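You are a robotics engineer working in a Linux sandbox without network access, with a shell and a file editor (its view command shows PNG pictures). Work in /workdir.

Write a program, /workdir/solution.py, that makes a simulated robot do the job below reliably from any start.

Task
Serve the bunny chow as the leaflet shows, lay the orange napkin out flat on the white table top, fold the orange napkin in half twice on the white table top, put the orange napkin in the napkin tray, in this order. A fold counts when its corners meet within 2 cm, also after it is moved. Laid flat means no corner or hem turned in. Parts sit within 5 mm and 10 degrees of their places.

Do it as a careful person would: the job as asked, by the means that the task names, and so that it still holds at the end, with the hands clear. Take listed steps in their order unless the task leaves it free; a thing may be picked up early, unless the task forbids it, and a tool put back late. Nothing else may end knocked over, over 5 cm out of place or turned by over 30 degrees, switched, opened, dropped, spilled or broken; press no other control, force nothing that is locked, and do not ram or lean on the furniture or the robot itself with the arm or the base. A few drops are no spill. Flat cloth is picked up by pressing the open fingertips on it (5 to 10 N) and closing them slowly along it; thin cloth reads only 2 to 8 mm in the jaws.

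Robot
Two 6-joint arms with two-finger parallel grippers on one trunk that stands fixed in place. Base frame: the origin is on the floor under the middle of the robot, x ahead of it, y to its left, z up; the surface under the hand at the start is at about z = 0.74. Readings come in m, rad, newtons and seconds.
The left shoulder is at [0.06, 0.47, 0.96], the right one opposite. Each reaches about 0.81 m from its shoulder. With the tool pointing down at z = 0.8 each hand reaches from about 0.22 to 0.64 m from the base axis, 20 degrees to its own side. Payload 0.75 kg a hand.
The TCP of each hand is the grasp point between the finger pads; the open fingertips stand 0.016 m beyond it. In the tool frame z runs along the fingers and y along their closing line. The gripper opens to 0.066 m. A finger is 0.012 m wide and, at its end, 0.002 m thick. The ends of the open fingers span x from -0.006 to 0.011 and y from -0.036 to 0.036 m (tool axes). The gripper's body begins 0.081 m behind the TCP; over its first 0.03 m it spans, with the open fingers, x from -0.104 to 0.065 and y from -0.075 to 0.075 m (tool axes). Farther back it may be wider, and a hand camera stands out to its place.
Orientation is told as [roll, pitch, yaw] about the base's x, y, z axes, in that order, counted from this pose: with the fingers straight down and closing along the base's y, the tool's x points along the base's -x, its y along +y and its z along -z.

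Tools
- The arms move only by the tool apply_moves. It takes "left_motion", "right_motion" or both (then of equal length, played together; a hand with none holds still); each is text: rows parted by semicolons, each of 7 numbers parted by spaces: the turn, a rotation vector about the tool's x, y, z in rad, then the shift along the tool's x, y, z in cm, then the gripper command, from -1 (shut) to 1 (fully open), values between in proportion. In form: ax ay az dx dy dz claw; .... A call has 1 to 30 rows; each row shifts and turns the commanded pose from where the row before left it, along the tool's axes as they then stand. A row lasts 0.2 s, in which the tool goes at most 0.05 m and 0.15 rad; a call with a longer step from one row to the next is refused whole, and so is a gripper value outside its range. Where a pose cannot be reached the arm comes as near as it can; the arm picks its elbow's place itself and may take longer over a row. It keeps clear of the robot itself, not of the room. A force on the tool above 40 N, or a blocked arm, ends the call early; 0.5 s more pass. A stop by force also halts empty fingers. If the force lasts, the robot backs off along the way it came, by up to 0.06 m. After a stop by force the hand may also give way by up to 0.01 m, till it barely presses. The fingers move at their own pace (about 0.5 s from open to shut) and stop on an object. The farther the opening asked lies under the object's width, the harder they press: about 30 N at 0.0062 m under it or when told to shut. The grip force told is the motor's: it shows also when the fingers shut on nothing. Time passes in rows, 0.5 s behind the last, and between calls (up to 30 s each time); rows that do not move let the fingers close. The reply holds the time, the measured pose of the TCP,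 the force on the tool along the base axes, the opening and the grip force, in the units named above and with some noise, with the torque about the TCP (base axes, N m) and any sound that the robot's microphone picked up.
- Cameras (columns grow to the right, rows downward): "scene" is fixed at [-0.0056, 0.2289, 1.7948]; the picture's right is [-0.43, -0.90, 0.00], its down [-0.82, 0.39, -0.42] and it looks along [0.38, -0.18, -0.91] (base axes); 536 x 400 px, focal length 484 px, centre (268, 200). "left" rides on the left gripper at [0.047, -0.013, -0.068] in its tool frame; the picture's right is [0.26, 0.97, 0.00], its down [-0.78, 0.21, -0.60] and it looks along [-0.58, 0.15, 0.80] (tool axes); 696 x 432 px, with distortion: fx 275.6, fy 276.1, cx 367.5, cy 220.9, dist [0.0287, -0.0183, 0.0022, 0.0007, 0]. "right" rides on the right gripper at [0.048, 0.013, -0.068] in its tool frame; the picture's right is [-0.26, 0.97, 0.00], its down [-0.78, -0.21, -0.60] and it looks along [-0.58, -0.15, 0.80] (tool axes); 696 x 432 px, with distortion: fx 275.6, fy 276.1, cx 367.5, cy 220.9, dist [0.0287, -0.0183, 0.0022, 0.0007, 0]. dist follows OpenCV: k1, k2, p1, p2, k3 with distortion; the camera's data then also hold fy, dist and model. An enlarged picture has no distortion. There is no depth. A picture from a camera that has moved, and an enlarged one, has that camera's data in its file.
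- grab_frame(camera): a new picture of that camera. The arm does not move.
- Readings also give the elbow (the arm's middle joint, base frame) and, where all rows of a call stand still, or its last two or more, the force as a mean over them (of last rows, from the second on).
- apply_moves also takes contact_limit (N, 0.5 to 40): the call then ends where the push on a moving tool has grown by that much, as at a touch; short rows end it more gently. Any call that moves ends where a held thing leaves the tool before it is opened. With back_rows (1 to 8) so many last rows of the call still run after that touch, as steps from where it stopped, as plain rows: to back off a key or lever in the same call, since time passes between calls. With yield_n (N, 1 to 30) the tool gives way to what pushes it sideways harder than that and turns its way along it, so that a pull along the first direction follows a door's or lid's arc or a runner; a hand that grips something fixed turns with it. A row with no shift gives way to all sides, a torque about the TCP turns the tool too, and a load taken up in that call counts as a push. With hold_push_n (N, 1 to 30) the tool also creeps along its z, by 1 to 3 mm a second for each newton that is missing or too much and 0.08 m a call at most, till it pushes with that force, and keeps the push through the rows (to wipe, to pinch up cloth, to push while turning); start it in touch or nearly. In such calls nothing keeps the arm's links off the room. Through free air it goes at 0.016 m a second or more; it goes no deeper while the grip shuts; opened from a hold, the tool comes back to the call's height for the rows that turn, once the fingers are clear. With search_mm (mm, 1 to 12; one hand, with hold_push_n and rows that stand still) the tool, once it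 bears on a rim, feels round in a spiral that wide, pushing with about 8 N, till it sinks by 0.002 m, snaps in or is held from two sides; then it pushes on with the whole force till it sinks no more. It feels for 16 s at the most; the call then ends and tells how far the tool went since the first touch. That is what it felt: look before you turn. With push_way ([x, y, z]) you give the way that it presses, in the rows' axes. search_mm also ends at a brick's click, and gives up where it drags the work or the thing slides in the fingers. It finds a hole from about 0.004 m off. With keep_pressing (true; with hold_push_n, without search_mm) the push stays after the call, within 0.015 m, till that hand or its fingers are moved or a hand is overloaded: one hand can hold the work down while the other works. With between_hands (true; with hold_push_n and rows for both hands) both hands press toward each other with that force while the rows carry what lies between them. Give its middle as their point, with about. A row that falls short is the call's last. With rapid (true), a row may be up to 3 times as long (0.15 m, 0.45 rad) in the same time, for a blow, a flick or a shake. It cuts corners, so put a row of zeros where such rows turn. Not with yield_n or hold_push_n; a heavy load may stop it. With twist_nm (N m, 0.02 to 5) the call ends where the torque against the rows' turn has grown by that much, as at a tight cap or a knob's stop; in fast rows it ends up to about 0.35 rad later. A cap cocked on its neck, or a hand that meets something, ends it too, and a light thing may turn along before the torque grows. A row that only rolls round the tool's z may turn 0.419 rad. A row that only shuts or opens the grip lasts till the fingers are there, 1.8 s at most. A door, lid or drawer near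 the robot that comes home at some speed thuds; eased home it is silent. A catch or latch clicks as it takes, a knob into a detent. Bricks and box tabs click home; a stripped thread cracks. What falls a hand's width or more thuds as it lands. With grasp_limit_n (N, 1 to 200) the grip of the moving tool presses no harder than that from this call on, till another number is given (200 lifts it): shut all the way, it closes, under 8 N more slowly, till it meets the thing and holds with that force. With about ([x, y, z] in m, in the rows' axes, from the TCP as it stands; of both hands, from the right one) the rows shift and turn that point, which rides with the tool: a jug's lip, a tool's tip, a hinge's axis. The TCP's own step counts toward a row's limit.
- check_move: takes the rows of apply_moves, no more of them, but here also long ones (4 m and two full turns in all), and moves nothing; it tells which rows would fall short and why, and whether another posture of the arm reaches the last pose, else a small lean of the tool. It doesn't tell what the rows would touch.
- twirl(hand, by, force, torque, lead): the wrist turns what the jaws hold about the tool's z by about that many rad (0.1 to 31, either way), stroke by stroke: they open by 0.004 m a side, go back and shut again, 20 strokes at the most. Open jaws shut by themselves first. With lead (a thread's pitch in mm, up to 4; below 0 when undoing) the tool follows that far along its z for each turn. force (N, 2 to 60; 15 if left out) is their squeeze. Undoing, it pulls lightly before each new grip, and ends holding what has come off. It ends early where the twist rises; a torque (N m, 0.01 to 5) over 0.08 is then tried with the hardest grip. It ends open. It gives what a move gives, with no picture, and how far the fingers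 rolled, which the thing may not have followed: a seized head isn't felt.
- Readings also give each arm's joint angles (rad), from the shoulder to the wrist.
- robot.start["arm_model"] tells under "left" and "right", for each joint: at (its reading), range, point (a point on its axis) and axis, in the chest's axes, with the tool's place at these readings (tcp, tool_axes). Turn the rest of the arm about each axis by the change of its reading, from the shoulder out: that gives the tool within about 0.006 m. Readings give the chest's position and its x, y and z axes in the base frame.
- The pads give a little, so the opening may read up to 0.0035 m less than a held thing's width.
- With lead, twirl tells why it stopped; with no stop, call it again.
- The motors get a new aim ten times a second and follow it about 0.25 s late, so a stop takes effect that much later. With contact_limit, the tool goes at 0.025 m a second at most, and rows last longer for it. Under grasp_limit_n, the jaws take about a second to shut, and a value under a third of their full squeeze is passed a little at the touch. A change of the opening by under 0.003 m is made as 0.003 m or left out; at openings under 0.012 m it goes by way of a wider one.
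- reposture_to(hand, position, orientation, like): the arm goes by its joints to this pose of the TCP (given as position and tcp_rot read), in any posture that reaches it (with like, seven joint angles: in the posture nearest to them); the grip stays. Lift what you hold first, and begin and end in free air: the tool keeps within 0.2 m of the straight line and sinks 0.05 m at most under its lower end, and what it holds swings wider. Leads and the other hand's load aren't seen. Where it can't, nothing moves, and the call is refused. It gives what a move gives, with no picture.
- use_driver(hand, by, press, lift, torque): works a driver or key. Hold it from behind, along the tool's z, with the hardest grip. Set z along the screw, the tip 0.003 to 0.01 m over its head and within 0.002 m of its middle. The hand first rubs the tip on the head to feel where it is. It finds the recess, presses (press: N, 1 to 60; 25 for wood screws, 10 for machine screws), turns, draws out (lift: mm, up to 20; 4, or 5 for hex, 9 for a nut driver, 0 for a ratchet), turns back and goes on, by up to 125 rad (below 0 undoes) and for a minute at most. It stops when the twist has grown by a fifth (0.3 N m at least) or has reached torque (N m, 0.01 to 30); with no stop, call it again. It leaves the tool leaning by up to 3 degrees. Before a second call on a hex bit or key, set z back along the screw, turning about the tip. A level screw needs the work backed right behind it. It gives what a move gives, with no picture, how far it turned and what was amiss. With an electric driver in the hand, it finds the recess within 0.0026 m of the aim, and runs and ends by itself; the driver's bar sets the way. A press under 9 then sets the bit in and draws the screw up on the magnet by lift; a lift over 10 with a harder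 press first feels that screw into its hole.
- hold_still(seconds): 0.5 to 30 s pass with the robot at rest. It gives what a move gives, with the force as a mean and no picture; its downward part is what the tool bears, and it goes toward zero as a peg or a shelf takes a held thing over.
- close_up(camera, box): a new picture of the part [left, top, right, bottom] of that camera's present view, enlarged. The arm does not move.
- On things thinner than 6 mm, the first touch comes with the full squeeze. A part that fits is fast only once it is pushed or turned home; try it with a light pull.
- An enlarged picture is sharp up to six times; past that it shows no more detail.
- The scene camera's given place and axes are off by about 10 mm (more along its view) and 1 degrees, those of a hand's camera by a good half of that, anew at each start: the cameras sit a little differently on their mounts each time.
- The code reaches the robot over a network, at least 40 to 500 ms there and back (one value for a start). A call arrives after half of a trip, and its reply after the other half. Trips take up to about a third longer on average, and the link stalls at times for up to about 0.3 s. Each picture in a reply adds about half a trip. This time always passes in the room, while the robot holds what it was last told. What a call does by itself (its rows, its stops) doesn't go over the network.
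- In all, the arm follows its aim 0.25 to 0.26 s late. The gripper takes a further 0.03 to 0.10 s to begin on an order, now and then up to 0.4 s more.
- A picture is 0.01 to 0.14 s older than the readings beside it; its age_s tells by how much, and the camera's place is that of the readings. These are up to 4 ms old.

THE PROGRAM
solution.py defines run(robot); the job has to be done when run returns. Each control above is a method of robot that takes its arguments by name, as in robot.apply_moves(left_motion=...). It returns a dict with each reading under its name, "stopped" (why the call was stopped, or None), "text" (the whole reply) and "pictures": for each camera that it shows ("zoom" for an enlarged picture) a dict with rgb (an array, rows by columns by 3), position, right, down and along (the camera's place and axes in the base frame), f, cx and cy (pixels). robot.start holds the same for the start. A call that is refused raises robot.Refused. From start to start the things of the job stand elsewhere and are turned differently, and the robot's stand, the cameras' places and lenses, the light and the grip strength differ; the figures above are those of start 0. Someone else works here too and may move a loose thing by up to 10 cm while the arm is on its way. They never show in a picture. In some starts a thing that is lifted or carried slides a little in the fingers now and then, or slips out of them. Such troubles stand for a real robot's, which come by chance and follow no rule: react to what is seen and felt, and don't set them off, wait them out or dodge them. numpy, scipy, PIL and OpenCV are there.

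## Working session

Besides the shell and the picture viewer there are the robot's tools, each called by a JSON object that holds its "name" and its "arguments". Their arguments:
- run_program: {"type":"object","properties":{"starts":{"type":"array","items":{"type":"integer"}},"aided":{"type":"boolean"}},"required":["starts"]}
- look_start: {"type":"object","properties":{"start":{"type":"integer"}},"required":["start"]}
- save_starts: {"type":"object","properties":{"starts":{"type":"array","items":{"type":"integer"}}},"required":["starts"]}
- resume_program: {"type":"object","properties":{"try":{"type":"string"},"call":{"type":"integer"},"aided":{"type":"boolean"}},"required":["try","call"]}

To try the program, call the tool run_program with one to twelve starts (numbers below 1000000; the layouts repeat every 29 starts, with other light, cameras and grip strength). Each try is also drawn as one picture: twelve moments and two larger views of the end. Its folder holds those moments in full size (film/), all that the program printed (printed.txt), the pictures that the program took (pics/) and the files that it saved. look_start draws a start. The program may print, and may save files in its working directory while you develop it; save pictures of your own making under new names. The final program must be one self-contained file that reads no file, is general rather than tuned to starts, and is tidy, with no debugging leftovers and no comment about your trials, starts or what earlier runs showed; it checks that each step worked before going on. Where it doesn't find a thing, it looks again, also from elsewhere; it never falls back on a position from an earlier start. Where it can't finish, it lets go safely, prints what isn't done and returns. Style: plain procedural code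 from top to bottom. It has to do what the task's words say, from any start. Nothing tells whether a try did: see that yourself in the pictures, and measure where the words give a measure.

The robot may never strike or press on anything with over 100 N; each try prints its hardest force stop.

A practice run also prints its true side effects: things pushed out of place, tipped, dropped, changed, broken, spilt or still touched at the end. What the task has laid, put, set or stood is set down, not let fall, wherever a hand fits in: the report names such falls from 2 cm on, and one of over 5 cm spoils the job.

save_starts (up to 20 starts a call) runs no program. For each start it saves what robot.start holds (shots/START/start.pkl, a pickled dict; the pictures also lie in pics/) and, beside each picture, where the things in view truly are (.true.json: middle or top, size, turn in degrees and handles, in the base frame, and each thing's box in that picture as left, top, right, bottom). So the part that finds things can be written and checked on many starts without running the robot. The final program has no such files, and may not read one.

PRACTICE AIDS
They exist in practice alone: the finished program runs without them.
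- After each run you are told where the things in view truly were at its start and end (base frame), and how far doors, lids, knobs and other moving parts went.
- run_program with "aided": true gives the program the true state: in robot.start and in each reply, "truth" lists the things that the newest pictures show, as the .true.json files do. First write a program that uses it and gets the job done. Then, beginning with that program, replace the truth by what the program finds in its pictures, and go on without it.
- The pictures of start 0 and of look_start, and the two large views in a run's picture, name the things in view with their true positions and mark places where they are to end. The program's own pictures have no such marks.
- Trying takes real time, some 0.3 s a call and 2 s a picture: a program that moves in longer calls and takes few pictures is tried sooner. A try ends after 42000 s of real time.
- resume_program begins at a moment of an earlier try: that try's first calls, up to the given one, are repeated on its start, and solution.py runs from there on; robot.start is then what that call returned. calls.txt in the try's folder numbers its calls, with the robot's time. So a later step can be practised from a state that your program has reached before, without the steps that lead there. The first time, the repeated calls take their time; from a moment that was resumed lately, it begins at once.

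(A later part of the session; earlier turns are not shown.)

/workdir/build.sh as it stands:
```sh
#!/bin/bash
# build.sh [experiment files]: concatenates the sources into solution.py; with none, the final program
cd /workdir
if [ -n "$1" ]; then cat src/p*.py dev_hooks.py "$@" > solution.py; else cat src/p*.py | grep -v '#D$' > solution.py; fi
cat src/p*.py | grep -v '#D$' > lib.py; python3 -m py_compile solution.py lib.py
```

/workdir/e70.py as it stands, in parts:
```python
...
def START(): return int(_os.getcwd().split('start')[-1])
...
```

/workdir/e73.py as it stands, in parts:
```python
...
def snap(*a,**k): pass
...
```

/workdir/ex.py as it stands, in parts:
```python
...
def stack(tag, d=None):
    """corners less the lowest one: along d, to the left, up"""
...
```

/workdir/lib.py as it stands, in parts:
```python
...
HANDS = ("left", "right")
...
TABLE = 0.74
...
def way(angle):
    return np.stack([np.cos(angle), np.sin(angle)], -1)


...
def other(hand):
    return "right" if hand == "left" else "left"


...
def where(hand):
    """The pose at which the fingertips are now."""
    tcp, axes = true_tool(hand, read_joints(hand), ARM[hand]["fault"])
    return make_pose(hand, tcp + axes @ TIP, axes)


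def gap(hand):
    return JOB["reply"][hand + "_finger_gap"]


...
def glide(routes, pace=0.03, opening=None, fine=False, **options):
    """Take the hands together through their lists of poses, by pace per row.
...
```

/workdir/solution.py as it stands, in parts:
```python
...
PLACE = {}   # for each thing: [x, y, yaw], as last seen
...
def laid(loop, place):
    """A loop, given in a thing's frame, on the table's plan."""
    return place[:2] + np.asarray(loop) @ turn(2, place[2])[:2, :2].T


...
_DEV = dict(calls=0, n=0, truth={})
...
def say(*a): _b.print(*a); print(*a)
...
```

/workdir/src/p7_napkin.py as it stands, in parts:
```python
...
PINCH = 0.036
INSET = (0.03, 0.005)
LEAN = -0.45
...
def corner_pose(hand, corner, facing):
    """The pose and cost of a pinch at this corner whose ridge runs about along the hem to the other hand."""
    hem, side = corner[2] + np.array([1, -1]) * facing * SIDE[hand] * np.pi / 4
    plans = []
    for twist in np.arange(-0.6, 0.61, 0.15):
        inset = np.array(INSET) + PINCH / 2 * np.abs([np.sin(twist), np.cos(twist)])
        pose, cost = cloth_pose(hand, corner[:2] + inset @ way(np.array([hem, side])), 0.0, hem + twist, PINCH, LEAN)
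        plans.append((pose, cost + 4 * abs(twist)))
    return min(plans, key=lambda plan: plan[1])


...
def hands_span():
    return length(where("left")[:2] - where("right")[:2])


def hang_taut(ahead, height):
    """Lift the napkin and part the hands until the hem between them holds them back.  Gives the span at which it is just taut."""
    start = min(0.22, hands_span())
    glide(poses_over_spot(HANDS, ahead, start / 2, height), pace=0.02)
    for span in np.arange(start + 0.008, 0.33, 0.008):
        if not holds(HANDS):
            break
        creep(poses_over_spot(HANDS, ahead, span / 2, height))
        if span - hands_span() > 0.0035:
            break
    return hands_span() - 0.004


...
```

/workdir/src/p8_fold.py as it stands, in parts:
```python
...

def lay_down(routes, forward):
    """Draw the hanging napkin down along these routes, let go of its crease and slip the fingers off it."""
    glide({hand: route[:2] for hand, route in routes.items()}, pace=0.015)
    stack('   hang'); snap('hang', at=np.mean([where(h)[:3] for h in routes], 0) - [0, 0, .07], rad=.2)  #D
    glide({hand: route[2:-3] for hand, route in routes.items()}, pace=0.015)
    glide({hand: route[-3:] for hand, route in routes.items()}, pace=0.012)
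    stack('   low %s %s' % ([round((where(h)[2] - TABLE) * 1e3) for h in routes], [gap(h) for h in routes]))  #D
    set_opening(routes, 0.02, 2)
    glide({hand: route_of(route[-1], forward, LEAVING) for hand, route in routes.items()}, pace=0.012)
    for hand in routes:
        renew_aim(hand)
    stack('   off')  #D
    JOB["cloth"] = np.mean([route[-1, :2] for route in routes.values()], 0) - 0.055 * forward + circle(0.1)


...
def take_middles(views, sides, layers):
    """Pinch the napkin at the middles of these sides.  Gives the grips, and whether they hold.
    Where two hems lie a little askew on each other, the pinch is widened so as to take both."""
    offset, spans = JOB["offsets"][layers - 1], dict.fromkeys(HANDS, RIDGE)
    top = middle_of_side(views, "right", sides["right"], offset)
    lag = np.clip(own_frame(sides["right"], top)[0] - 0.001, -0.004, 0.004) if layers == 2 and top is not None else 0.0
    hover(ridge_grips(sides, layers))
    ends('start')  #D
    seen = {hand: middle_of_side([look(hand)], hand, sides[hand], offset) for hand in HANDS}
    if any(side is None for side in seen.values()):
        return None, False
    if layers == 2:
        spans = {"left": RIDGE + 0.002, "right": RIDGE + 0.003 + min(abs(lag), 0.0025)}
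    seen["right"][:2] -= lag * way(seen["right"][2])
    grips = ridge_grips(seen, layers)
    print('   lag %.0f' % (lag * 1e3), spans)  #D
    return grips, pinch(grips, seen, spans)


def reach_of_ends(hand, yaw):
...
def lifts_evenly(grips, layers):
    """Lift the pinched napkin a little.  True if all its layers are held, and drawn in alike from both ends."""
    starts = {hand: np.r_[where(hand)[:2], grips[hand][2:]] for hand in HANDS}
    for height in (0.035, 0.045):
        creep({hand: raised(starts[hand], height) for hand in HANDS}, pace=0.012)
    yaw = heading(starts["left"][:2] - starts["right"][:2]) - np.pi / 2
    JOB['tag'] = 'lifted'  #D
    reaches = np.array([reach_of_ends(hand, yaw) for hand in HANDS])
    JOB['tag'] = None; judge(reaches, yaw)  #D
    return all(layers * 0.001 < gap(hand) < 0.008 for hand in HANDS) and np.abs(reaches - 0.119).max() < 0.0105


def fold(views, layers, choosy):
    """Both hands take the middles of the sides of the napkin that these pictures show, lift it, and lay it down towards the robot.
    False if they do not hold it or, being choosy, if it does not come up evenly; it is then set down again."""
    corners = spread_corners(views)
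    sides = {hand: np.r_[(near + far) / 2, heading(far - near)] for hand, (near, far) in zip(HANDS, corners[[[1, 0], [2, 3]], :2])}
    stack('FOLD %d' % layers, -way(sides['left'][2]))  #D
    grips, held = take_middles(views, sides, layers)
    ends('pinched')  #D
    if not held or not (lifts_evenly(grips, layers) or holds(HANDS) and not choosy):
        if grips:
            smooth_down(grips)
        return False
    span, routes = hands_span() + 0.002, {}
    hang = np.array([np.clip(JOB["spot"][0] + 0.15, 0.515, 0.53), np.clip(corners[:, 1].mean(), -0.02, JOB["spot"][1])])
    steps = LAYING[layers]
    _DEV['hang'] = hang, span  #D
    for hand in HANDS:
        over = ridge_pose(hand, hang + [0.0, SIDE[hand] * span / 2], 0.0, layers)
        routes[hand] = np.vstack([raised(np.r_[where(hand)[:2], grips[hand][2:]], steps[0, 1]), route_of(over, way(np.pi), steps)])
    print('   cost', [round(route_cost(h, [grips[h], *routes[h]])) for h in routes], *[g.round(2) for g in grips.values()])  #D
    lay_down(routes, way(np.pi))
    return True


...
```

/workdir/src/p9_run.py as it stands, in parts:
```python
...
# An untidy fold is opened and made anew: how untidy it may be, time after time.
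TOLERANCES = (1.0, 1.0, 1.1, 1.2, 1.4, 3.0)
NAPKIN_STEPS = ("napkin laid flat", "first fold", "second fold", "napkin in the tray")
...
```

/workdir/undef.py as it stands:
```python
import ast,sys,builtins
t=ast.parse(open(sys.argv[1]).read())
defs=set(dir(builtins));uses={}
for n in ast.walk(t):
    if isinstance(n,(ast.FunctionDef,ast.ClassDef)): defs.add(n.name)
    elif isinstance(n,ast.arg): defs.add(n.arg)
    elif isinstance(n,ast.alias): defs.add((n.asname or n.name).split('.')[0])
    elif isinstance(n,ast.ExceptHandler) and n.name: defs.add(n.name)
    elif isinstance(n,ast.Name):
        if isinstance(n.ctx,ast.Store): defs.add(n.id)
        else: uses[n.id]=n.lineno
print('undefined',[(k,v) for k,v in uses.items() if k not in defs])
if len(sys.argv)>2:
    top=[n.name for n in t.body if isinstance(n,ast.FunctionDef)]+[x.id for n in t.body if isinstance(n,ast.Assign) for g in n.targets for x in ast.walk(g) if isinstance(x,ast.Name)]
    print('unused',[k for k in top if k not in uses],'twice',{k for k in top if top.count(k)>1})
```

```bash
cd /workdir && python3 - <<'E'
import re
def sub(f,a,b):
    s=open(f).read(); assert s.count(a)==1,(f,a,s.count(a)); open(f,'w').write(s.replace(a,b))
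sub('src/p7_napkin.py','INSET = (0.03, 0.005)','INSET = np.array([0.03, 0.005])')
sub('src/p7_napkin.py','np.array(INSET) +','INSET +')
sub('src/p7_napkin.py','start = min(0.22, hands_span())','start = min(0.2, hands_span())')
sub('src/p8_fold.py','''def lay_down(routes, forward):
    """Draw the hanging napkin down along these routes, let go of its crease and slip the fingers off it."""
    glide({hand: route[:2] for hand, route in routes.items()}, pace=0.015)
    stack('   hang'); snap('hang', at=np.mean([where(h)[:3] for h in routes], 0) - [0, 0, .07], rad=.2)  #D
    glide({hand: route[2:-3] for hand, route in routes.items()}, pace=0.015)
    glide({hand: route[-3:] for hand, route in routes.items()}, pace=0.012)
    stack('   low %s %s' % ([round((where(h)[2] - TABLE) * 1e3) for h in routes], [gap(h) for h in routes]))  #D
''','''def draw_down(routes):
    """Let the napkin hang at the second poses of these routes, and draw it down through the others."""
    glide({hand: route[:2] for hand, route in routes.items()}, pace=0.015)
    stack('   hang')  #D
    glide({hand: route[2:-3] for hand, route in routes.items()}, pace=0.015)
    glide({hand: route[-3:] for hand, route in routes.items()}, pace=0.012)
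    stack('   low %s %s' % ([round((where(h)[2] - TABLE) * 1e3) for h in routes], [gap(h) for h in routes]))  #D


def lay_down(routes, forward):
    """Draw the napkin down along these routes, let go of its crease and slip the fingers off it."""
    draw_down(routes)
''')
sub('src/p8_fold.py','''    lay_down(routes, way(np.pi))
    return True
''','''    if layers == 2:
        # Four layers hang closer together once they have lain on each other.
        draw_down(routes)
        glide({hand: route[-3] for hand, route in routes.items()}, pace=0.015)
        routes = {hand: np.vstack([route[-5], route[1:]]) for hand, route in routes.items()}
    lay_down(routes, way(np.pi))
    return True
''')
sub('src/p8_fold.py','all(layers * 0.001 < gap(hand) < 0.008 for hand in HANDS)','all(gap(hand) > layers * 0.001 for hand in HANDS)')
sub('src/p9_run.py','TOLERANCES = (1.0, 1.0, 1.1, 1.2, 1.4, 3.0)','TOLERANCES = (1.0, 1.0, 1.0, 1.0, 1.05, 1.1, 1.25, 3.0)')
E
cat src/p5*.py
```

```text
# ---------------------------------------------------------------- finding things

def largest_piece(mask, points):
    """The outline of the largest piece that this mask marks on a grid of points; None if it is too small for the napkin."""
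    mask = cv2.morphologyEx(mask.astype(np.uint8), cv2.MORPH_OPEN, np.ones((3, 3), np.uint8))
    loop = max(cv2.findContours(mask, cv2.RETR_EXTERNAL, cv2.CHAIN_APPROX_NONE)[0], key=cv2.contourArea, default=None)
    if loop is None or cv2.contourArea(loop) * length(points[1, 0] - points[0, 0]) ** 2 < 0.007:
        return None
    return points[loop[:, 0, 1], loop[:, 0, 0], :2]


def find_cloth(views, low, high, step=0.003):
    """The outline of the napkin on the table in this area, or None."""
    points = at_height(grid(low, high, step), TABLE + 0.002)
    mask = np.nan_to_num(from_above(views, [likeness(view, "cloth") for view in views], points)) > 0.5
    for name in PLACE:
        if name in PATCH:
            mask &= distance_to(name, points)[0] > 0
    return largest_piece(mask, points)


def find_table_edge(views):
    """Where the table top begins, on the robot's side."""
    points = at_height(grid((0.1, -0.4), (0.45, 0.4), 0.003), TABLE)
    share = np.nan_to_num(from_above(views, [likeness(view, "table") for view in views], points)).mean(1)
    return points[np.argmax(share > 0.6 * share.max()), 0, 0]


def find_things(views):
    """Find the leaflet, the table's edge, the loose parts and the napkin in pictures of the whole table."""
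    if "leaflet" not in PLACE:
        place, score = find_leaflet(views)
        if score > 0.25:
            PLACE["leaflet"] = place
    JOB["edge"] = find_table_edge(views)
    loose = [name for name in SEATS if name not in JOB["done"]]
    for name in loose:
        PLACE.pop(name, None)
        LEVEL.pop(name, None)
    for name in loose:
        place, score = spot(views, name, (0.15, -0.75), (0.75, 0.4), avoid=[thing for thing in PLACE if thing in PATCH])
        if score > 0.25:
            PLACE[name] = place
    JOB["cloth"] = find_cloth(views, (0.15, -0.4), (0.8, 0.7))
    if JOB["cloth"] is not None:
        PLACE["heap"] = np.r_[JOB["cloth"].mean(0), 0.0]


def look_for(name):
    """Search for a part that is not where it was: first around there, then all over the table."""
    if name in PLACE:
        view = look_at(nearer_hand(PLACE[name]), PLACE[name], 0.3)
        measure(view, "board", 0.0)
        for level in (0.0, BOARD_TOP):
            LEVEL[name] = level
            if measure(view, name, 0.14, tilt=0.1) and (distance_to("board", at_height(PLACE[name], 0.0))[0] < 0) == (level > 0):
                return True
    for shift in (0.03, -0.04):
        for hand in HANDS:
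            travel(hand, overview_poses(hand, shift * SIDE[hand])[0])
        find_things(overview(HANDS, shift))
        if name in PLACE and measure(look_at(nearer_hand(PLACE[name]), PLACE[name], 0.22), name, 0.04):
            return True
    return False


# ---------------------------------------------------------------- planning the grasps

GRIP = {"loaf": 9, "plug": 6, "chutney": 20, "carrot": 20, "raita": 20, "spoon": 20}
BREAD = ("loaf", "plug")
HOVER = 0.05


def seat_of(name):
    """Where a part belongs, as [x, y, yaw]; the plug goes by the loaf that it closes."""
    if name == "plug":
        return PLACE["loaf"]
    return np.r_[laid(SEATS[name][:2], PLACE["board"]), PLACE["board"][2]]


def grasps_of(name):
    """Ways to hold a part, as rows of the hand's pose in the part's frame and the width held."""
    pitches, across = np.arange(-0.8, 0.81, 0.1), [-np.pi / 2, np.pi / 2]
    if name == "loaf":
        grasps = combinations([0], [0], [0.04], [-0.36, -0.25, -0.15, -0.07, 0, 0.07, 0.15, 0.25, 0.36], pitches, across, [0.058])
        grasps[:, 0] = -0.01 * grasps[:, 3] * np.sin(grasps[:, 5])
        return grasps
    if name == "plug":
        return np.vstack([combinations([0], [0], [0.0155], [-0.12, 0, 0.12], pitches, yaws, [width])
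                          for yaws, width in ((across, 0.04), ([0, np.pi], 0.056))])
    if name == "spoon":
        return np.vstack([combinations([-0.04, -0.028, -0.015, 0.0], [0], [0.0028 + 0.01 * roll ** 2], [roll], pitches, [0, np.pi], [0.011])
                          for roll in (-0.4, -0.3, -0.15, 0, 0.15, 0.3, 0.4)])
    return combinations([0], [0], [0.017], [0], pitches, np.arange(24) * np.pi / 12, [0.0415])


def wide_enough(width):
    return np.minimum(OPENING, width + np.where(width < 0.02, 0.013, 0.02))


def holding_poses(hand, grasps, places, level):
    xy = places[..., :2] + grasps[..., :1] * way(places[..., 2])
    angles = grasps[..., 3:6] + places[..., 2:] * [0, 0, 1]
    return unwound(hand, np.concatenate([at_height(xy, TABLE + level + grasps[..., 2]), angles], -1))


def awkwardness(hand, poses, openings, skip):
    """The cost of working at these poses: 100 or more where they are out of reach or touch something."""
    cost = np.maximum(strain(hand, poses), strain(hand, backed(poses, HOVER)) / 2) + strain(hand, raised(poses, HOVER)) // 100 * 2
    cost[cost >= 50] = 200.0
    for opening in np.unique(openings):
        these = (cost < 50) & (openings == opening)
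        room = np.minimum(*(clearance(p[these], hand_points(opening), skip) for p in (poses, backed(poses, 0.025))))
        cost[these] += np.clip(1 - room / 0.014, 0, 9) ** 2 * 6 + 100 * (room < 0)
    return cost


def seat_choices(name):
    """Rows of the turns about the vertical, and about the spoon's handle, that a part may have over its seat."""
    turns = np.arange(0, 2 * np.pi, PERIOD.get(name, np.pi / 12))
    return combinations(turns, np.arange(-0.4, 0.41, 0.1) if name == "spoon" else [0.0])


def seat_costs(hand, name, grasps):
    """For each of these grasps and each seat choice, the cost of putting the part in its seat."""
    costs = []
    for yaw, roll in seat_choices(name):
        poses = holding_poses(hand, grasps, seat_of(name) + [0, 0, yaw], SEATS[name][2] + 0.004 * (name == "spoon"))
        poses[:, 3] += roll * np.cos(grasps[:, 5])
        costs.append(awkwardness(hand, poses, grasps[:, 6] + 0.007, (name, "board") + ("loaf",) * (name == "plug")) + 5 * abs(roll))
    return np.transpose(costs + 100 * is_askew(grasps))


def is_askew(grasps):
    """True for grasps that tip the loaf: they only serve to fetch it from afar."""
    return (grasps[:, 6] > 0.057) & (np.abs(grasps[:, 3]) > 0.1)


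def lean_costs(hand, grasps):
    return (6 + 60 * is_askew(grasps)) * np.abs(grasps[:, 3]) + 2 * np.abs(grasps[:, 4]) + (hand == "left") + (grasps[:, 6] == 0.056)


def pick_choices(hand, name):
    """The best grasps for a part where it lies, and their costs."""
    grasps, level = grasps_of(name), LEVEL.get(name, 0.0)
    under = ["board"] * (level > 0) + ["loaf"] * (level > 0.03)
    poses = holding_poses(hand, grasps, PLACE[name], level)
    cost = awkwardness(hand, poses, wide_enough(grasps[:, 6]), [name] + under) + lean_costs(hand, grasps)
    best = np.argsort(cost)[:60]
    return grasps[best], cost[best]


def plan_part(name):
    """The cost, hand and grasp of the best way to take a part straight to its seat."""
    plans = []
    for hand in HANDS:
        grasps, cost = pick_choices(hand, name)
        cost = cost + seat_costs(hand, name, grasps).min(1)
        plans.append((cost.min(), hand, grasps[cost.argmin()], None))
    return min(plans, key=lambda plan: plan[0])


def plan_relay(name):
    """The cost, hand, grasp and free place for a part that must be put down and taken anew on its way."""
    steps = np.arange(-0.175, 0.18, 0.025)
    places = PLACE[name] + combinations(steps, steps, np.arange(12) * np.pi / 6)
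    points = at_height(places[:, None, :2] + np.linspace(-1, 1, 3)[:, None] * SIZE[name][0] * way(places[:, None, 2]), TABLE)
    room = [distance_to(thing, points)[0] for thing in PLACE if thing in SIZE and thing != name] + [points[..., 0] - JOB["edge"]]
    if JOB["cloth"] is not None:
        room.append(length(points[..., None, :2] - JOB["cloth"][::4]).min(-1))
    room = np.min(room, axis=(0, 2)) - SIZE[name][1]
    places, onward = places[room > 0.015], []
    for hand in HANDS:
        grasps = grasps_of(name)[grasps_of(name)[:, 5] < np.pi + 0.1]
        cost = seat_costs(hand, name, grasps).min(1) + lean_costs(hand, grasps)
        onward += [cost[i] + 2 * strain(hand, holding_poses(hand, grasps[i], places, 0.0)) for i in np.argsort(cost)[:40]]
    onward = np.min(onward, 0) + 60 * np.maximum(0.05 - room[room > 0.015], 0)
    plans = [(200.0, None, None, None)]
    for hand in HANDS:
        for grasp, cost in list(zip(*pick_choices(hand, name)))[:8]:
            few = np.argsort(onward + strain(hand, holding_poses(hand, grasp, places, 0.0)))[:30]
            poses = holding_poses(hand, grasp, places[few], 0.0)
            cost = cost + onward[few] + awkwardness(hand, poses, np.full(len(few), grasp[6] + 0.01), [name])
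            plans.append((cost.min(), hand, grasp, places[few[cost.argmin()]]))
    return min(plans, key=lambda plan: plan[0])


def plan_step(name):
    """The best next move of a part.  Only where there is no other may the hand come close over the soft heap of cloth."""
    for level in (0.0, -0.035):
        LEVEL["heap"] = level
        cost, hand, grasp, place = plan_part(name)
        if cost > 12:
            cost, hand, grasp, place = min(plan_relay(name), (cost + 2, hand, grasp, place), key=lambda plan: plan[0])
        if cost < 100:
            break
    return cost, hand, grasp, place


# ---------------------------------------------------------------- serving

def draw_out_board():
    """If a hand has no room to work at the board for the robot's deck, grip the board between two hollows and draw it out a little."""
    start = PLACE["board"]
    for pull in (0.0, 0.015, 0.03, 0.042):
        PLACE["board"] = start + [pull, 0, 0]
        upright = {name: grasps_of(name)[np.abs(grasps_of(name)[:, 3:5]).sum(1) < 0.01] for name in ("loaf", "chutney", "spoon")}
        seating = max(min(seat_costs(hand, name, grasps[:12]).min() for hand in HANDS) for name, grasps in upright.items())
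        pushing = min(clearance(push_poses("right", sign), hand_points(OPENING), list(PLACE)).max() for sign in (-1, 1))
        if seating < 1.2 and pushing > 0.01:
            break
    PLACE["board"] = start
    if not pull:
        return
    hand = "right"
    measure(look_at(hand, start, 0.3), "board", 0.14)
    pairs = np.array([(seat_of(a)[:2], seat_of(b)[:2]) for a in DISHES for b in DISHES if a != b])
    poses = unwound(hand, np.c_[at_height(pairs.mean(1), TABLE + 0.0105), np.zeros((6, 2)), heading(pairs[:, 0] - pairs[:, 1]) + np.pi / 2])
    pose = poses[(awkwardness(hand, poses, np.full(6, 0.056), ["board"]) - poses[:, 0]).argmin()]
    travel(hand, raised(pose, 0.04), 0.056)
    lower({hand: pose}, [0.02, 0.008, 0.0])
    set_opening([hand], 0.0, grasp_limit_n=25)
    set_opening([hand], 0.0)
    print('   board grip', gap(hand), pull)  #D
    creep({hand: pose + [pull, 0, 0, 0, 0, 0]}, pace=0.005)
    let_go(hand, 0.04)
    measure(look_at(hand, start + [pull, 0, 0], 0.3), "board", 0.06)
    print('   board', PLACE['board'] - start)  #D


def let_go(hand, width):
    """Open the fingers and draw back; where they catch in a hollow, ease them out of it first."""
    opening, start = min(OPENING, width + 0.008), where(hand)
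    for rise in (0.005, 0.01, 0.015):
        set_opening([hand], opening, 2)
        if gap(hand) < opening - 0.003:
            set_opening([hand], opening, 2)
        if gap(hand) > opening - 0.003:
            break
        print('   CAUGHT', gap(hand))  #D
        set_opening([hand], 0.0)
        creep({hand: raised(start, rise)})
    else:
        set_opening([hand], opening, 2)
    clear = backed(where(hand), 0.02)
    creep({hand: clear})
    glide({hand: backed(clear, HOVER)}, pace=0.012, fine=True)
    renew_aim(hand)


def is_still_there(name, hand, tilt):
    place = PLACE[name].copy()
    found = measure(look(hand), name, 0.0, tilt=tilt) and length(PLACE[name][:2] - place[:2]) < 0.006
    PLACE[name] = place
    return found


def reach_down(name, hand, pose, above, opening, tilt):
    """Bring the open fingers down around a part.  They draw back if it is seen to have gone, or if they land on something."""
    glide({hand: backed(pose, above + 0.024)}, pace=0.012)
    creep({hand: backed(pose, above + 0.012)})
    if not is_still_there(name, hand, tilt):
        print('   NOT SEEN CLOSE', name)  #D
        glide({hand: backed(pose, above + HOVER)}, pace=0.012)
        if not is_still_there(name, hand, tilt):
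            print('   GONE', name)  #D
            return False
        glide({hand: backed(pose, above + 0.018)}, pace=0.012)
    set_opening([hand], opening)
    for back in (above + 0.007, above / 4 + 0.003, 0.0):
        creep({hand: backed(pose, back)})
        print('   down %.1f' % ((where(hand) - backed(pose, back))[2] * 1e3), end='')  #D
        if (where(hand) - backed(pose, back))[2] > 0.0055:
            print('   LANDED', name)  #D
            glide({hand: backed(pose, above + HOVER)}, pace=0.012)
            renew_aim(hand)
            return False
    trim([hand], 0.002, 2)
    return True


def pick_up(name, hand, grasp):
    """Take a part with this grasp.  Gives its origin and axes in the tool's frame, or None."""
    level, above = LEVEL.get(name, 0.0), SIZE[name][3] - grasp[2]
    planned = holding_poses(hand, grasp, PLACE[name], level)
    park(other(hand))
    travel(hand, backed(planned, HOVER + above), OPENING)
    tilt = 0.1 if level and name != "plug" else 0.008
    fit = measure(look(hand), name, 0.03, tilt=tilt)
    if not fit:
        look_for(name)
        return None
    pose = holding_poses(hand, grasp, PLACE[name], level)
    if length(pose[:2] - planned[:2]) > 0.015 or abs(pose[5] - planned[5]) > 0.25:
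        return None
    if level:
        pose[:2] += fit["axes"][:2, 2] * (grasp[2] + above / 2)
        pose[2] = max(pose[2], TABLE + BOARD_TOP + 0.001)
    if not reach_down(name, hand, pose, above, wide_enough(grasp[6]), tilt):
        return None
    set_opening([hand], 0.0, grasp_limit_n=GRIP[name])
    set_opening([hand], 0.0)
    print('   grip', name, hand, grasp.round(2), gap(hand), JOB['reply'][hand + '_grasp_force'], ((where(hand) - pose) * 1e3).round(1)[:3])  #D
    if not grasp[6] * (0.7 if name in BREAD else 1.0) - 0.004 < gap(hand) < grasp[6] + 0.005:
        let_go(hand, grasp[6])
        return None
    now = where(hand)
    origin, axes = attitude(now).T @ (body_of(name)[1] - now[:3]), attitude(now).T @ fit["axes"]
    origin[1] = -grasp[2] * axes[1, 2]
    LEVEL.pop(name, None)
    glide({hand: raised(pose, 0.035)}, pace=0.012)
    return None if has_lost(hand, name, grasp) else (origin, axes)


def pose_for(hand, hold, place, level, roll=0.0):
    """The hand's pose at which what it holds is at this place."""
    axes, pivot = turn(2, place[2]) @ turn(0, roll), np.array([0, 0, 0.006])
    tool = axes @ hold[1].T
    return make_pose(hand, at_height(place, TABLE + level) + pivot - axes @ pivot - tool @ hold[0], tool)


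def see_held(view, name, hold, width):
    """Fit the part between the fingers, which squash the bread.  Gives its origin and axes in the tool's frame."""
    tip, tool = view["tool"]
    closing = np.abs(hold[1][1])
    squash = 1 - closing ** 2 * (1 - view["gap"] / width) * (name in BREAD)
    fits = [fit_shape(view, lambda eye: edges_of(name, eye / squash) * np.r_[squash, squash, 1, 1, 1],
                      tip + tool @ (hold[0] + shift), tool @ hold[1], np.r_[0.004 - 0.003 * closing, 0.015 + 0.05 * closing],
                      reaches=(16, 10, 6, 4, 3))
            for shift in ([0, 0, 0], [0, 0, 0.007], [0.005, 0, 0], [-0.005, 0, 0])]
    fit = max(fits, key=lambda fit: fit["met"] * (1.15 if fit is fits[0] else 1))
    print('   held', name, fit['met'], round(fit['share'], 2), ((tool.T @ (fit["origin"] - tip) - hold[0]) * 1e3).round(1), np.degrees(spin_of(tool.T @ fit['axes'] @ hold[1].T)).round(1))  #D
    return (tool.T @ (fit["origin"] - tip), tool.T @ fit["axes"]) if fit["share"] > 0.45 and fit["met"] > 20 else hold


def held_body(view, name, hold):
    tip, tool = view["tool"]
    return [(name, tip + tool @ hold[0], tool @ hold[1])]


def load_of(name, hold):
    """What travel() has to know of a held part."""
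    points = np.vstack([at_height(loop[::4], z) for rings in BODIES[name] for loop, z in rings])
    return dict(load=hold[0] + points @ hold[1].T, skip=[name], pace=0.025)


def has_lost(hand, name, grasp):
    """True if the part has left the fingers; it is then thought to lie under them."""
    if gap(hand) > grasp[6] / 2:
        return False
    print('   LOST', name, where(hand))  #D
    PLACE[name] = np.r_[where(hand)[:2], PLACE[name][2]]
    glide({hand: raised(where(hand), 0.03)})
    renew_aim(hand)
    look_for(name)
    return True


def wiggle(hand):
    """Circle the fingertips from the wrist, so that a part that rests on the rim of its seat slips in."""
    pose, steps = ARM[hand]["goal"], np.arange(1, 19)
    arm = attitude(pose)[:, 2] * (WRIST + TIP[2])
    swings = [spin(at_height(size * way(angle), 0.0)) for size, angle in zip(np.interp(steps, [0, 9, 16, 18], [0.012, 0.028, 0.028, 0]), steps * 0.85)]
    play({hand: [np.r_[make_pose(hand, pose[:3] + swing @ arm - arm, swing @ attitude(pose)), 0.0] for swing in swings]})


def see_board_past(hand, name, hold):
    """Measure the board, looking past the part in the hand."""
    for aside in (0.12, -0.12, 0.0):
        view = look_at(hand, PLACE["board"][:2] + [0, aside], 0.28, **load_of(name, hold))
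        held = held_body(view, name, hold)
        fit = measure(view, "board", 0.0, held) or measure(view, "board", 0.14, held)
        if fit:
            return fit
    return None


def aim_at_seat(name, hand, grasp, hold):
    """Carry the held part over its seat and aim it by sight.  Gives the pose in which it
    will sit, its turn there and how it lies in the hand, or None if it is lost on the way."""
    seen = None
    for _ in range(3):
        yaw, roll = seat_choices(name)[seat_costs(hand, name, grasp[None])[0].argmin()]
        planned = pose_for(hand, hold, seat_of(name) + [0, 0, yaw], SEATS[name][2], roll)
        travel(hand, raised(planned, 0.035 if name == "plug" else 0.05), **load_of(name, hold))
        if has_lost(hand, name, grasp):
            return None
        view = look(hand)
        hold = see_held(view, name, hold, grasp[6])
        seen = measure(view, "board", 0.0, held_body(view, name, hold)) or seen
        if name == "plug":
            seen = measure(view, "loaf", 0.0, held_body(view, name, hold)) or seen
        pose = pose_for(hand, hold, seat_of(name) + [0, 0, yaw], SEATS[name][2], roll)
        print('   aim', ((pose - planned) * 1e3).round(1), seen and (seen['met'], round(float(seen['share']), 2))); aim_truth(view, name, hold)  #D
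        if not seen:
            seen = see_board_past(hand, name, hold)
        elif length(pose[:2] - planned[:2]) < 0.015:
            break
    # The fingertips stay above the rim of the seat.
    pose[2] = max(pose[2], TABLE + (SEATS["loaf"][2] + SIZE["loaf"][3] + 0.005 if name == "plug" else BOARD_TOP))
    return pose, yaw, hold


def went_in(name, hand, grasp, hold, pose):
    """Ease the held part into its seat.  False if it is felt or seen to catch on the rim."""
    for height in (0.006, 0.0015):
        creep({hand: raised(pose, height)})
    if name != "plug":
        press([hand], 3.0, 0.007)
        print('   pressed', ((where(hand) - pose) * 1e3).round(1)[:3], round(push_felt(hand), 1), end='')  #D
        wiggle(hand)
    print('   end', ((where(hand) - pose) * 1e3).round(1)[:3], round(push_felt(hand), 1))  #D
    high = where(hand)[2] - pose[2]
    if name == "spoon":
        return creep({hand: raised(where(hand), 0.002)})
    if name in DISHES:
        return high < 0.0035
    if name == "loaf":
        creep({hand: raised(pose, high + 0.001)})
    origin, axes = see_held(look(hand), name, hold, grasp[6])
    seat_truth(name)  #D
    return high < 0.006 and length(spin_of(axes @ hold[1].T)[:2]) < 0.07


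def put_in_seat(name, hand, grasp, hold):
    """Set the held part down in its seat, aiming anew where it catches.  False if it is lost on the way."""
    for tries_left in (2, 1, 0):
        aim = aim_at_seat(name, hand, grasp, hold)
        if aim is None:
            return False
        pose, yaw, hold = aim
        lower({hand: pose}, [0.028, 0.02, 0.012])
        trim([hand], 0.0007)
        if has_lost(hand, name, grasp):
            return False
        if went_in(name, hand, grasp, hold, pose) or not tries_left:
            break
        glide({hand: raised(pose, 0.03)}, pace=0.012)
    LEVEL[name], PLACE[name] = SEATS[name][2], seat_of(name) + [0, 0, yaw]
    let_go(hand, grasp[6] + 0.012 * (name == "plug"))
    return True


def put_aside(name, hand, grasp, hold, place):
    pose = pose_for(hand, hold, place, 0.0)
    travel(hand, raised(pose, 0.03), **load_of(name, hold))
    if not has_lost(hand, name, grasp):
        lower({hand: pose}, [0.012, 0.002])
        press([hand], 2.0, 0.01)
        PLACE[name] = place
        let_go(hand, grasp[6])


def misfit(hand, name):
    """Look at a part on the board.  Under 1 if it sits well in its seat."""
    set_opening([hand], OPENING)
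    for distance in (0.0, 0.2, 0.27):
        view = look_at(hand, seat_of(name), distance) if distance else look(hand)
        base = measure(view, "board", distance / 5)
        if name == "plug":
            base = measure(view, "loaf", 0.0)
            PLACE[name][:2] = PLACE["loaf"][:2]
        fit = measure(view, name, 0.0, tilt=0.008 if name == "plug" else 0.15)
        if base and fit:
            turned = wrap(PLACE[name][2] - seat_of(name)[2], PERIOD.get(name, 1e-9))
            high = (fit["origin"][2] - base["origin"][2] - SEATS[name][2]) * (name != "plug")
            print('   seen', (own_frame(seat_of(name), PLACE[name]) * 1e3).round(1), 'yaw %.1f high %.1f tilt %.1f share %.2f' % (np.degrees(turned), high * 1e3, np.degrees(np.arccos(fit['axes'][2, 2])), fit['share']), distance)  #D
            aside, lean = length(PLACE[name][:2] - seat_of(name)[:2]), length(fit["axes"][:2, 2])
            if name == "spoon":
                return max(aside / 0.007, abs(turned) / 0.12, high / 0.005, lean / 0.13)
            return max(aside / 0.0035, abs(turned) / 0.1, high / 0.0028, lean / 0.055)
    look_for(name)
    return 9.0


def nudge_spoon():
    """Press the shut fingertips into the bowl of the spoon that lies askew in its seat, and draw it to the middle of its hollow."""
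    angles, plans = combinations([-0.3, -0.15, 0.0, 0.15, 0.3], np.arange(-0.6, 0.61, 0.15), np.arange(12) * np.pi / 6), []
    for hand in HANDS:
        poses = unwound(hand, np.c_[np.tile(at_height(laid(BOWL_MIDDLE, seat_of("spoon")), TABLE + 0.02), (len(angles), 1)), angles])
        cost = awkwardness(hand, poses, np.full(len(poses), 0.01), ["board", "spoon"]) + 3 * np.abs(angles[:, :2]).sum(1)
        plans.append((cost.min(), hand, poses[cost.argmin()]))
    cost, hand, pose = min(plans, key=lambda plan: plan[0])
    park(other(hand))
    travel(hand, backed(pose, 0.07), OPENING)
    error = misfit(hand, "spoon")
    print('   nudge', hand, round(cost, 1), pose.round(2), round(error, 2))  #D
    if cost > 100 or not 0.45 < error < 3:
        return error
    start, end = (np.r_[laid(BOWL_MIDDLE, place), pose[2:]] for place in (PLACE["spoon"], seat_of("spoon")))
    glide({hand: raised(start, 0.045)}, pace=0.008, opening=0.0)
    lower({hand: start}, [0.025, 0.012, 0.003])
    press([hand], 3.0, 0.005)
    st('   nudged', [hand])  #D
    end[:2] += np.clip(end[:2] - start[:2], -0.003, 0.003)
    glide({hand: raised(end, 0.003)}, pace=0.003, fine=True)
    wiggle(hand)
    st('   nudged', [hand])  #D
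    creep({hand: raised(end, 0.02)})
    glide({hand: backed(end, 0.07)}, pace=0.012, fine=True)
    renew_aim(hand)
    return misfit(hand, "spoon")


def sits(hand, name, tolerance):
    """True if the part that was put down at its seat is seen to sit there; the spoon is helped in."""
    LEVEL[name] = SEATS[name][2]
    error = misfit(hand, name)
    seat_truth(name)  #D
    for _ in range(3):
        if name == "spoon" and 0.65 < error < 3:
            error = nudge_spoon()
            seat_truth(name)  #D
    return error < tolerance


def serve(name):
    """Bring one part to its seat.  True once it is seen to sit there."""
    puts, moved = 0, [name]
    for _ in range(12):
        if name not in PLACE and not look_for(name):
            return False
        part, (cost, hand, grasp, place) = name, plan_step(name)
        neighbours = [thing for thing in SEATS if thing in PLACE and thing not in moved + JOB["done"]]
        if cost > 100 and neighbours:
            part = min(neighbours, key=lambda thing: length(PLACE[thing][:2] - PLACE[name][:2]))
            moved.append(part)
            cost, hand, grasp, place = plan_relay(part)
        if cost > 100:
            return False
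        hold = pick_up(part, hand, grasp)
        if hold and place is not None:
            put_aside(part, hand, grasp, hold, place)
        elif hold:
            put_in_seat(name, hand, grasp, hold)
        if name in on_board() and length(PLACE[name][:2] - seat_of(name)[:2]) < 0.02:
            puts += 1
            if sits(hand, name, 1.0 if puts < 3 else 1.8):
                return True
    return False
```

```bash
cd /workdir && cat > e75.py <<'E'
TOLERANCES=(1,1,1,5)
_aas=aim_at_seat;_wig=wiggle;_srv=serve
def aim_at_seat(name,*a):
    r=_aas(name,*a);_DEV['off']=False
    if r and name=='spoon' and not _DEV.get('spoiled') and START()%3!=1:
        _DEV['spoiled']=_DEV['off']=True;r[0][:2]+=laid([(-.008,0),(.008,0),(0,.006),(0,-.006)][START()%4],np.r_[0,0,PLACE['board'][2]])
    return r
def wiggle(h):
    if not _DEV['off']: _wig(h)
def serve(name):
    r=_srv(name)
    if not r: say('SERVE FAILED',name)
    return r or name=='spoon'
E
./build.sh ex.py e70.py e75.py && python3 undef.py solution.py; df -h /workdir | tail -1
```

```text
undefined []
/dev/vda        252G  6.1G   76G   8% /
```

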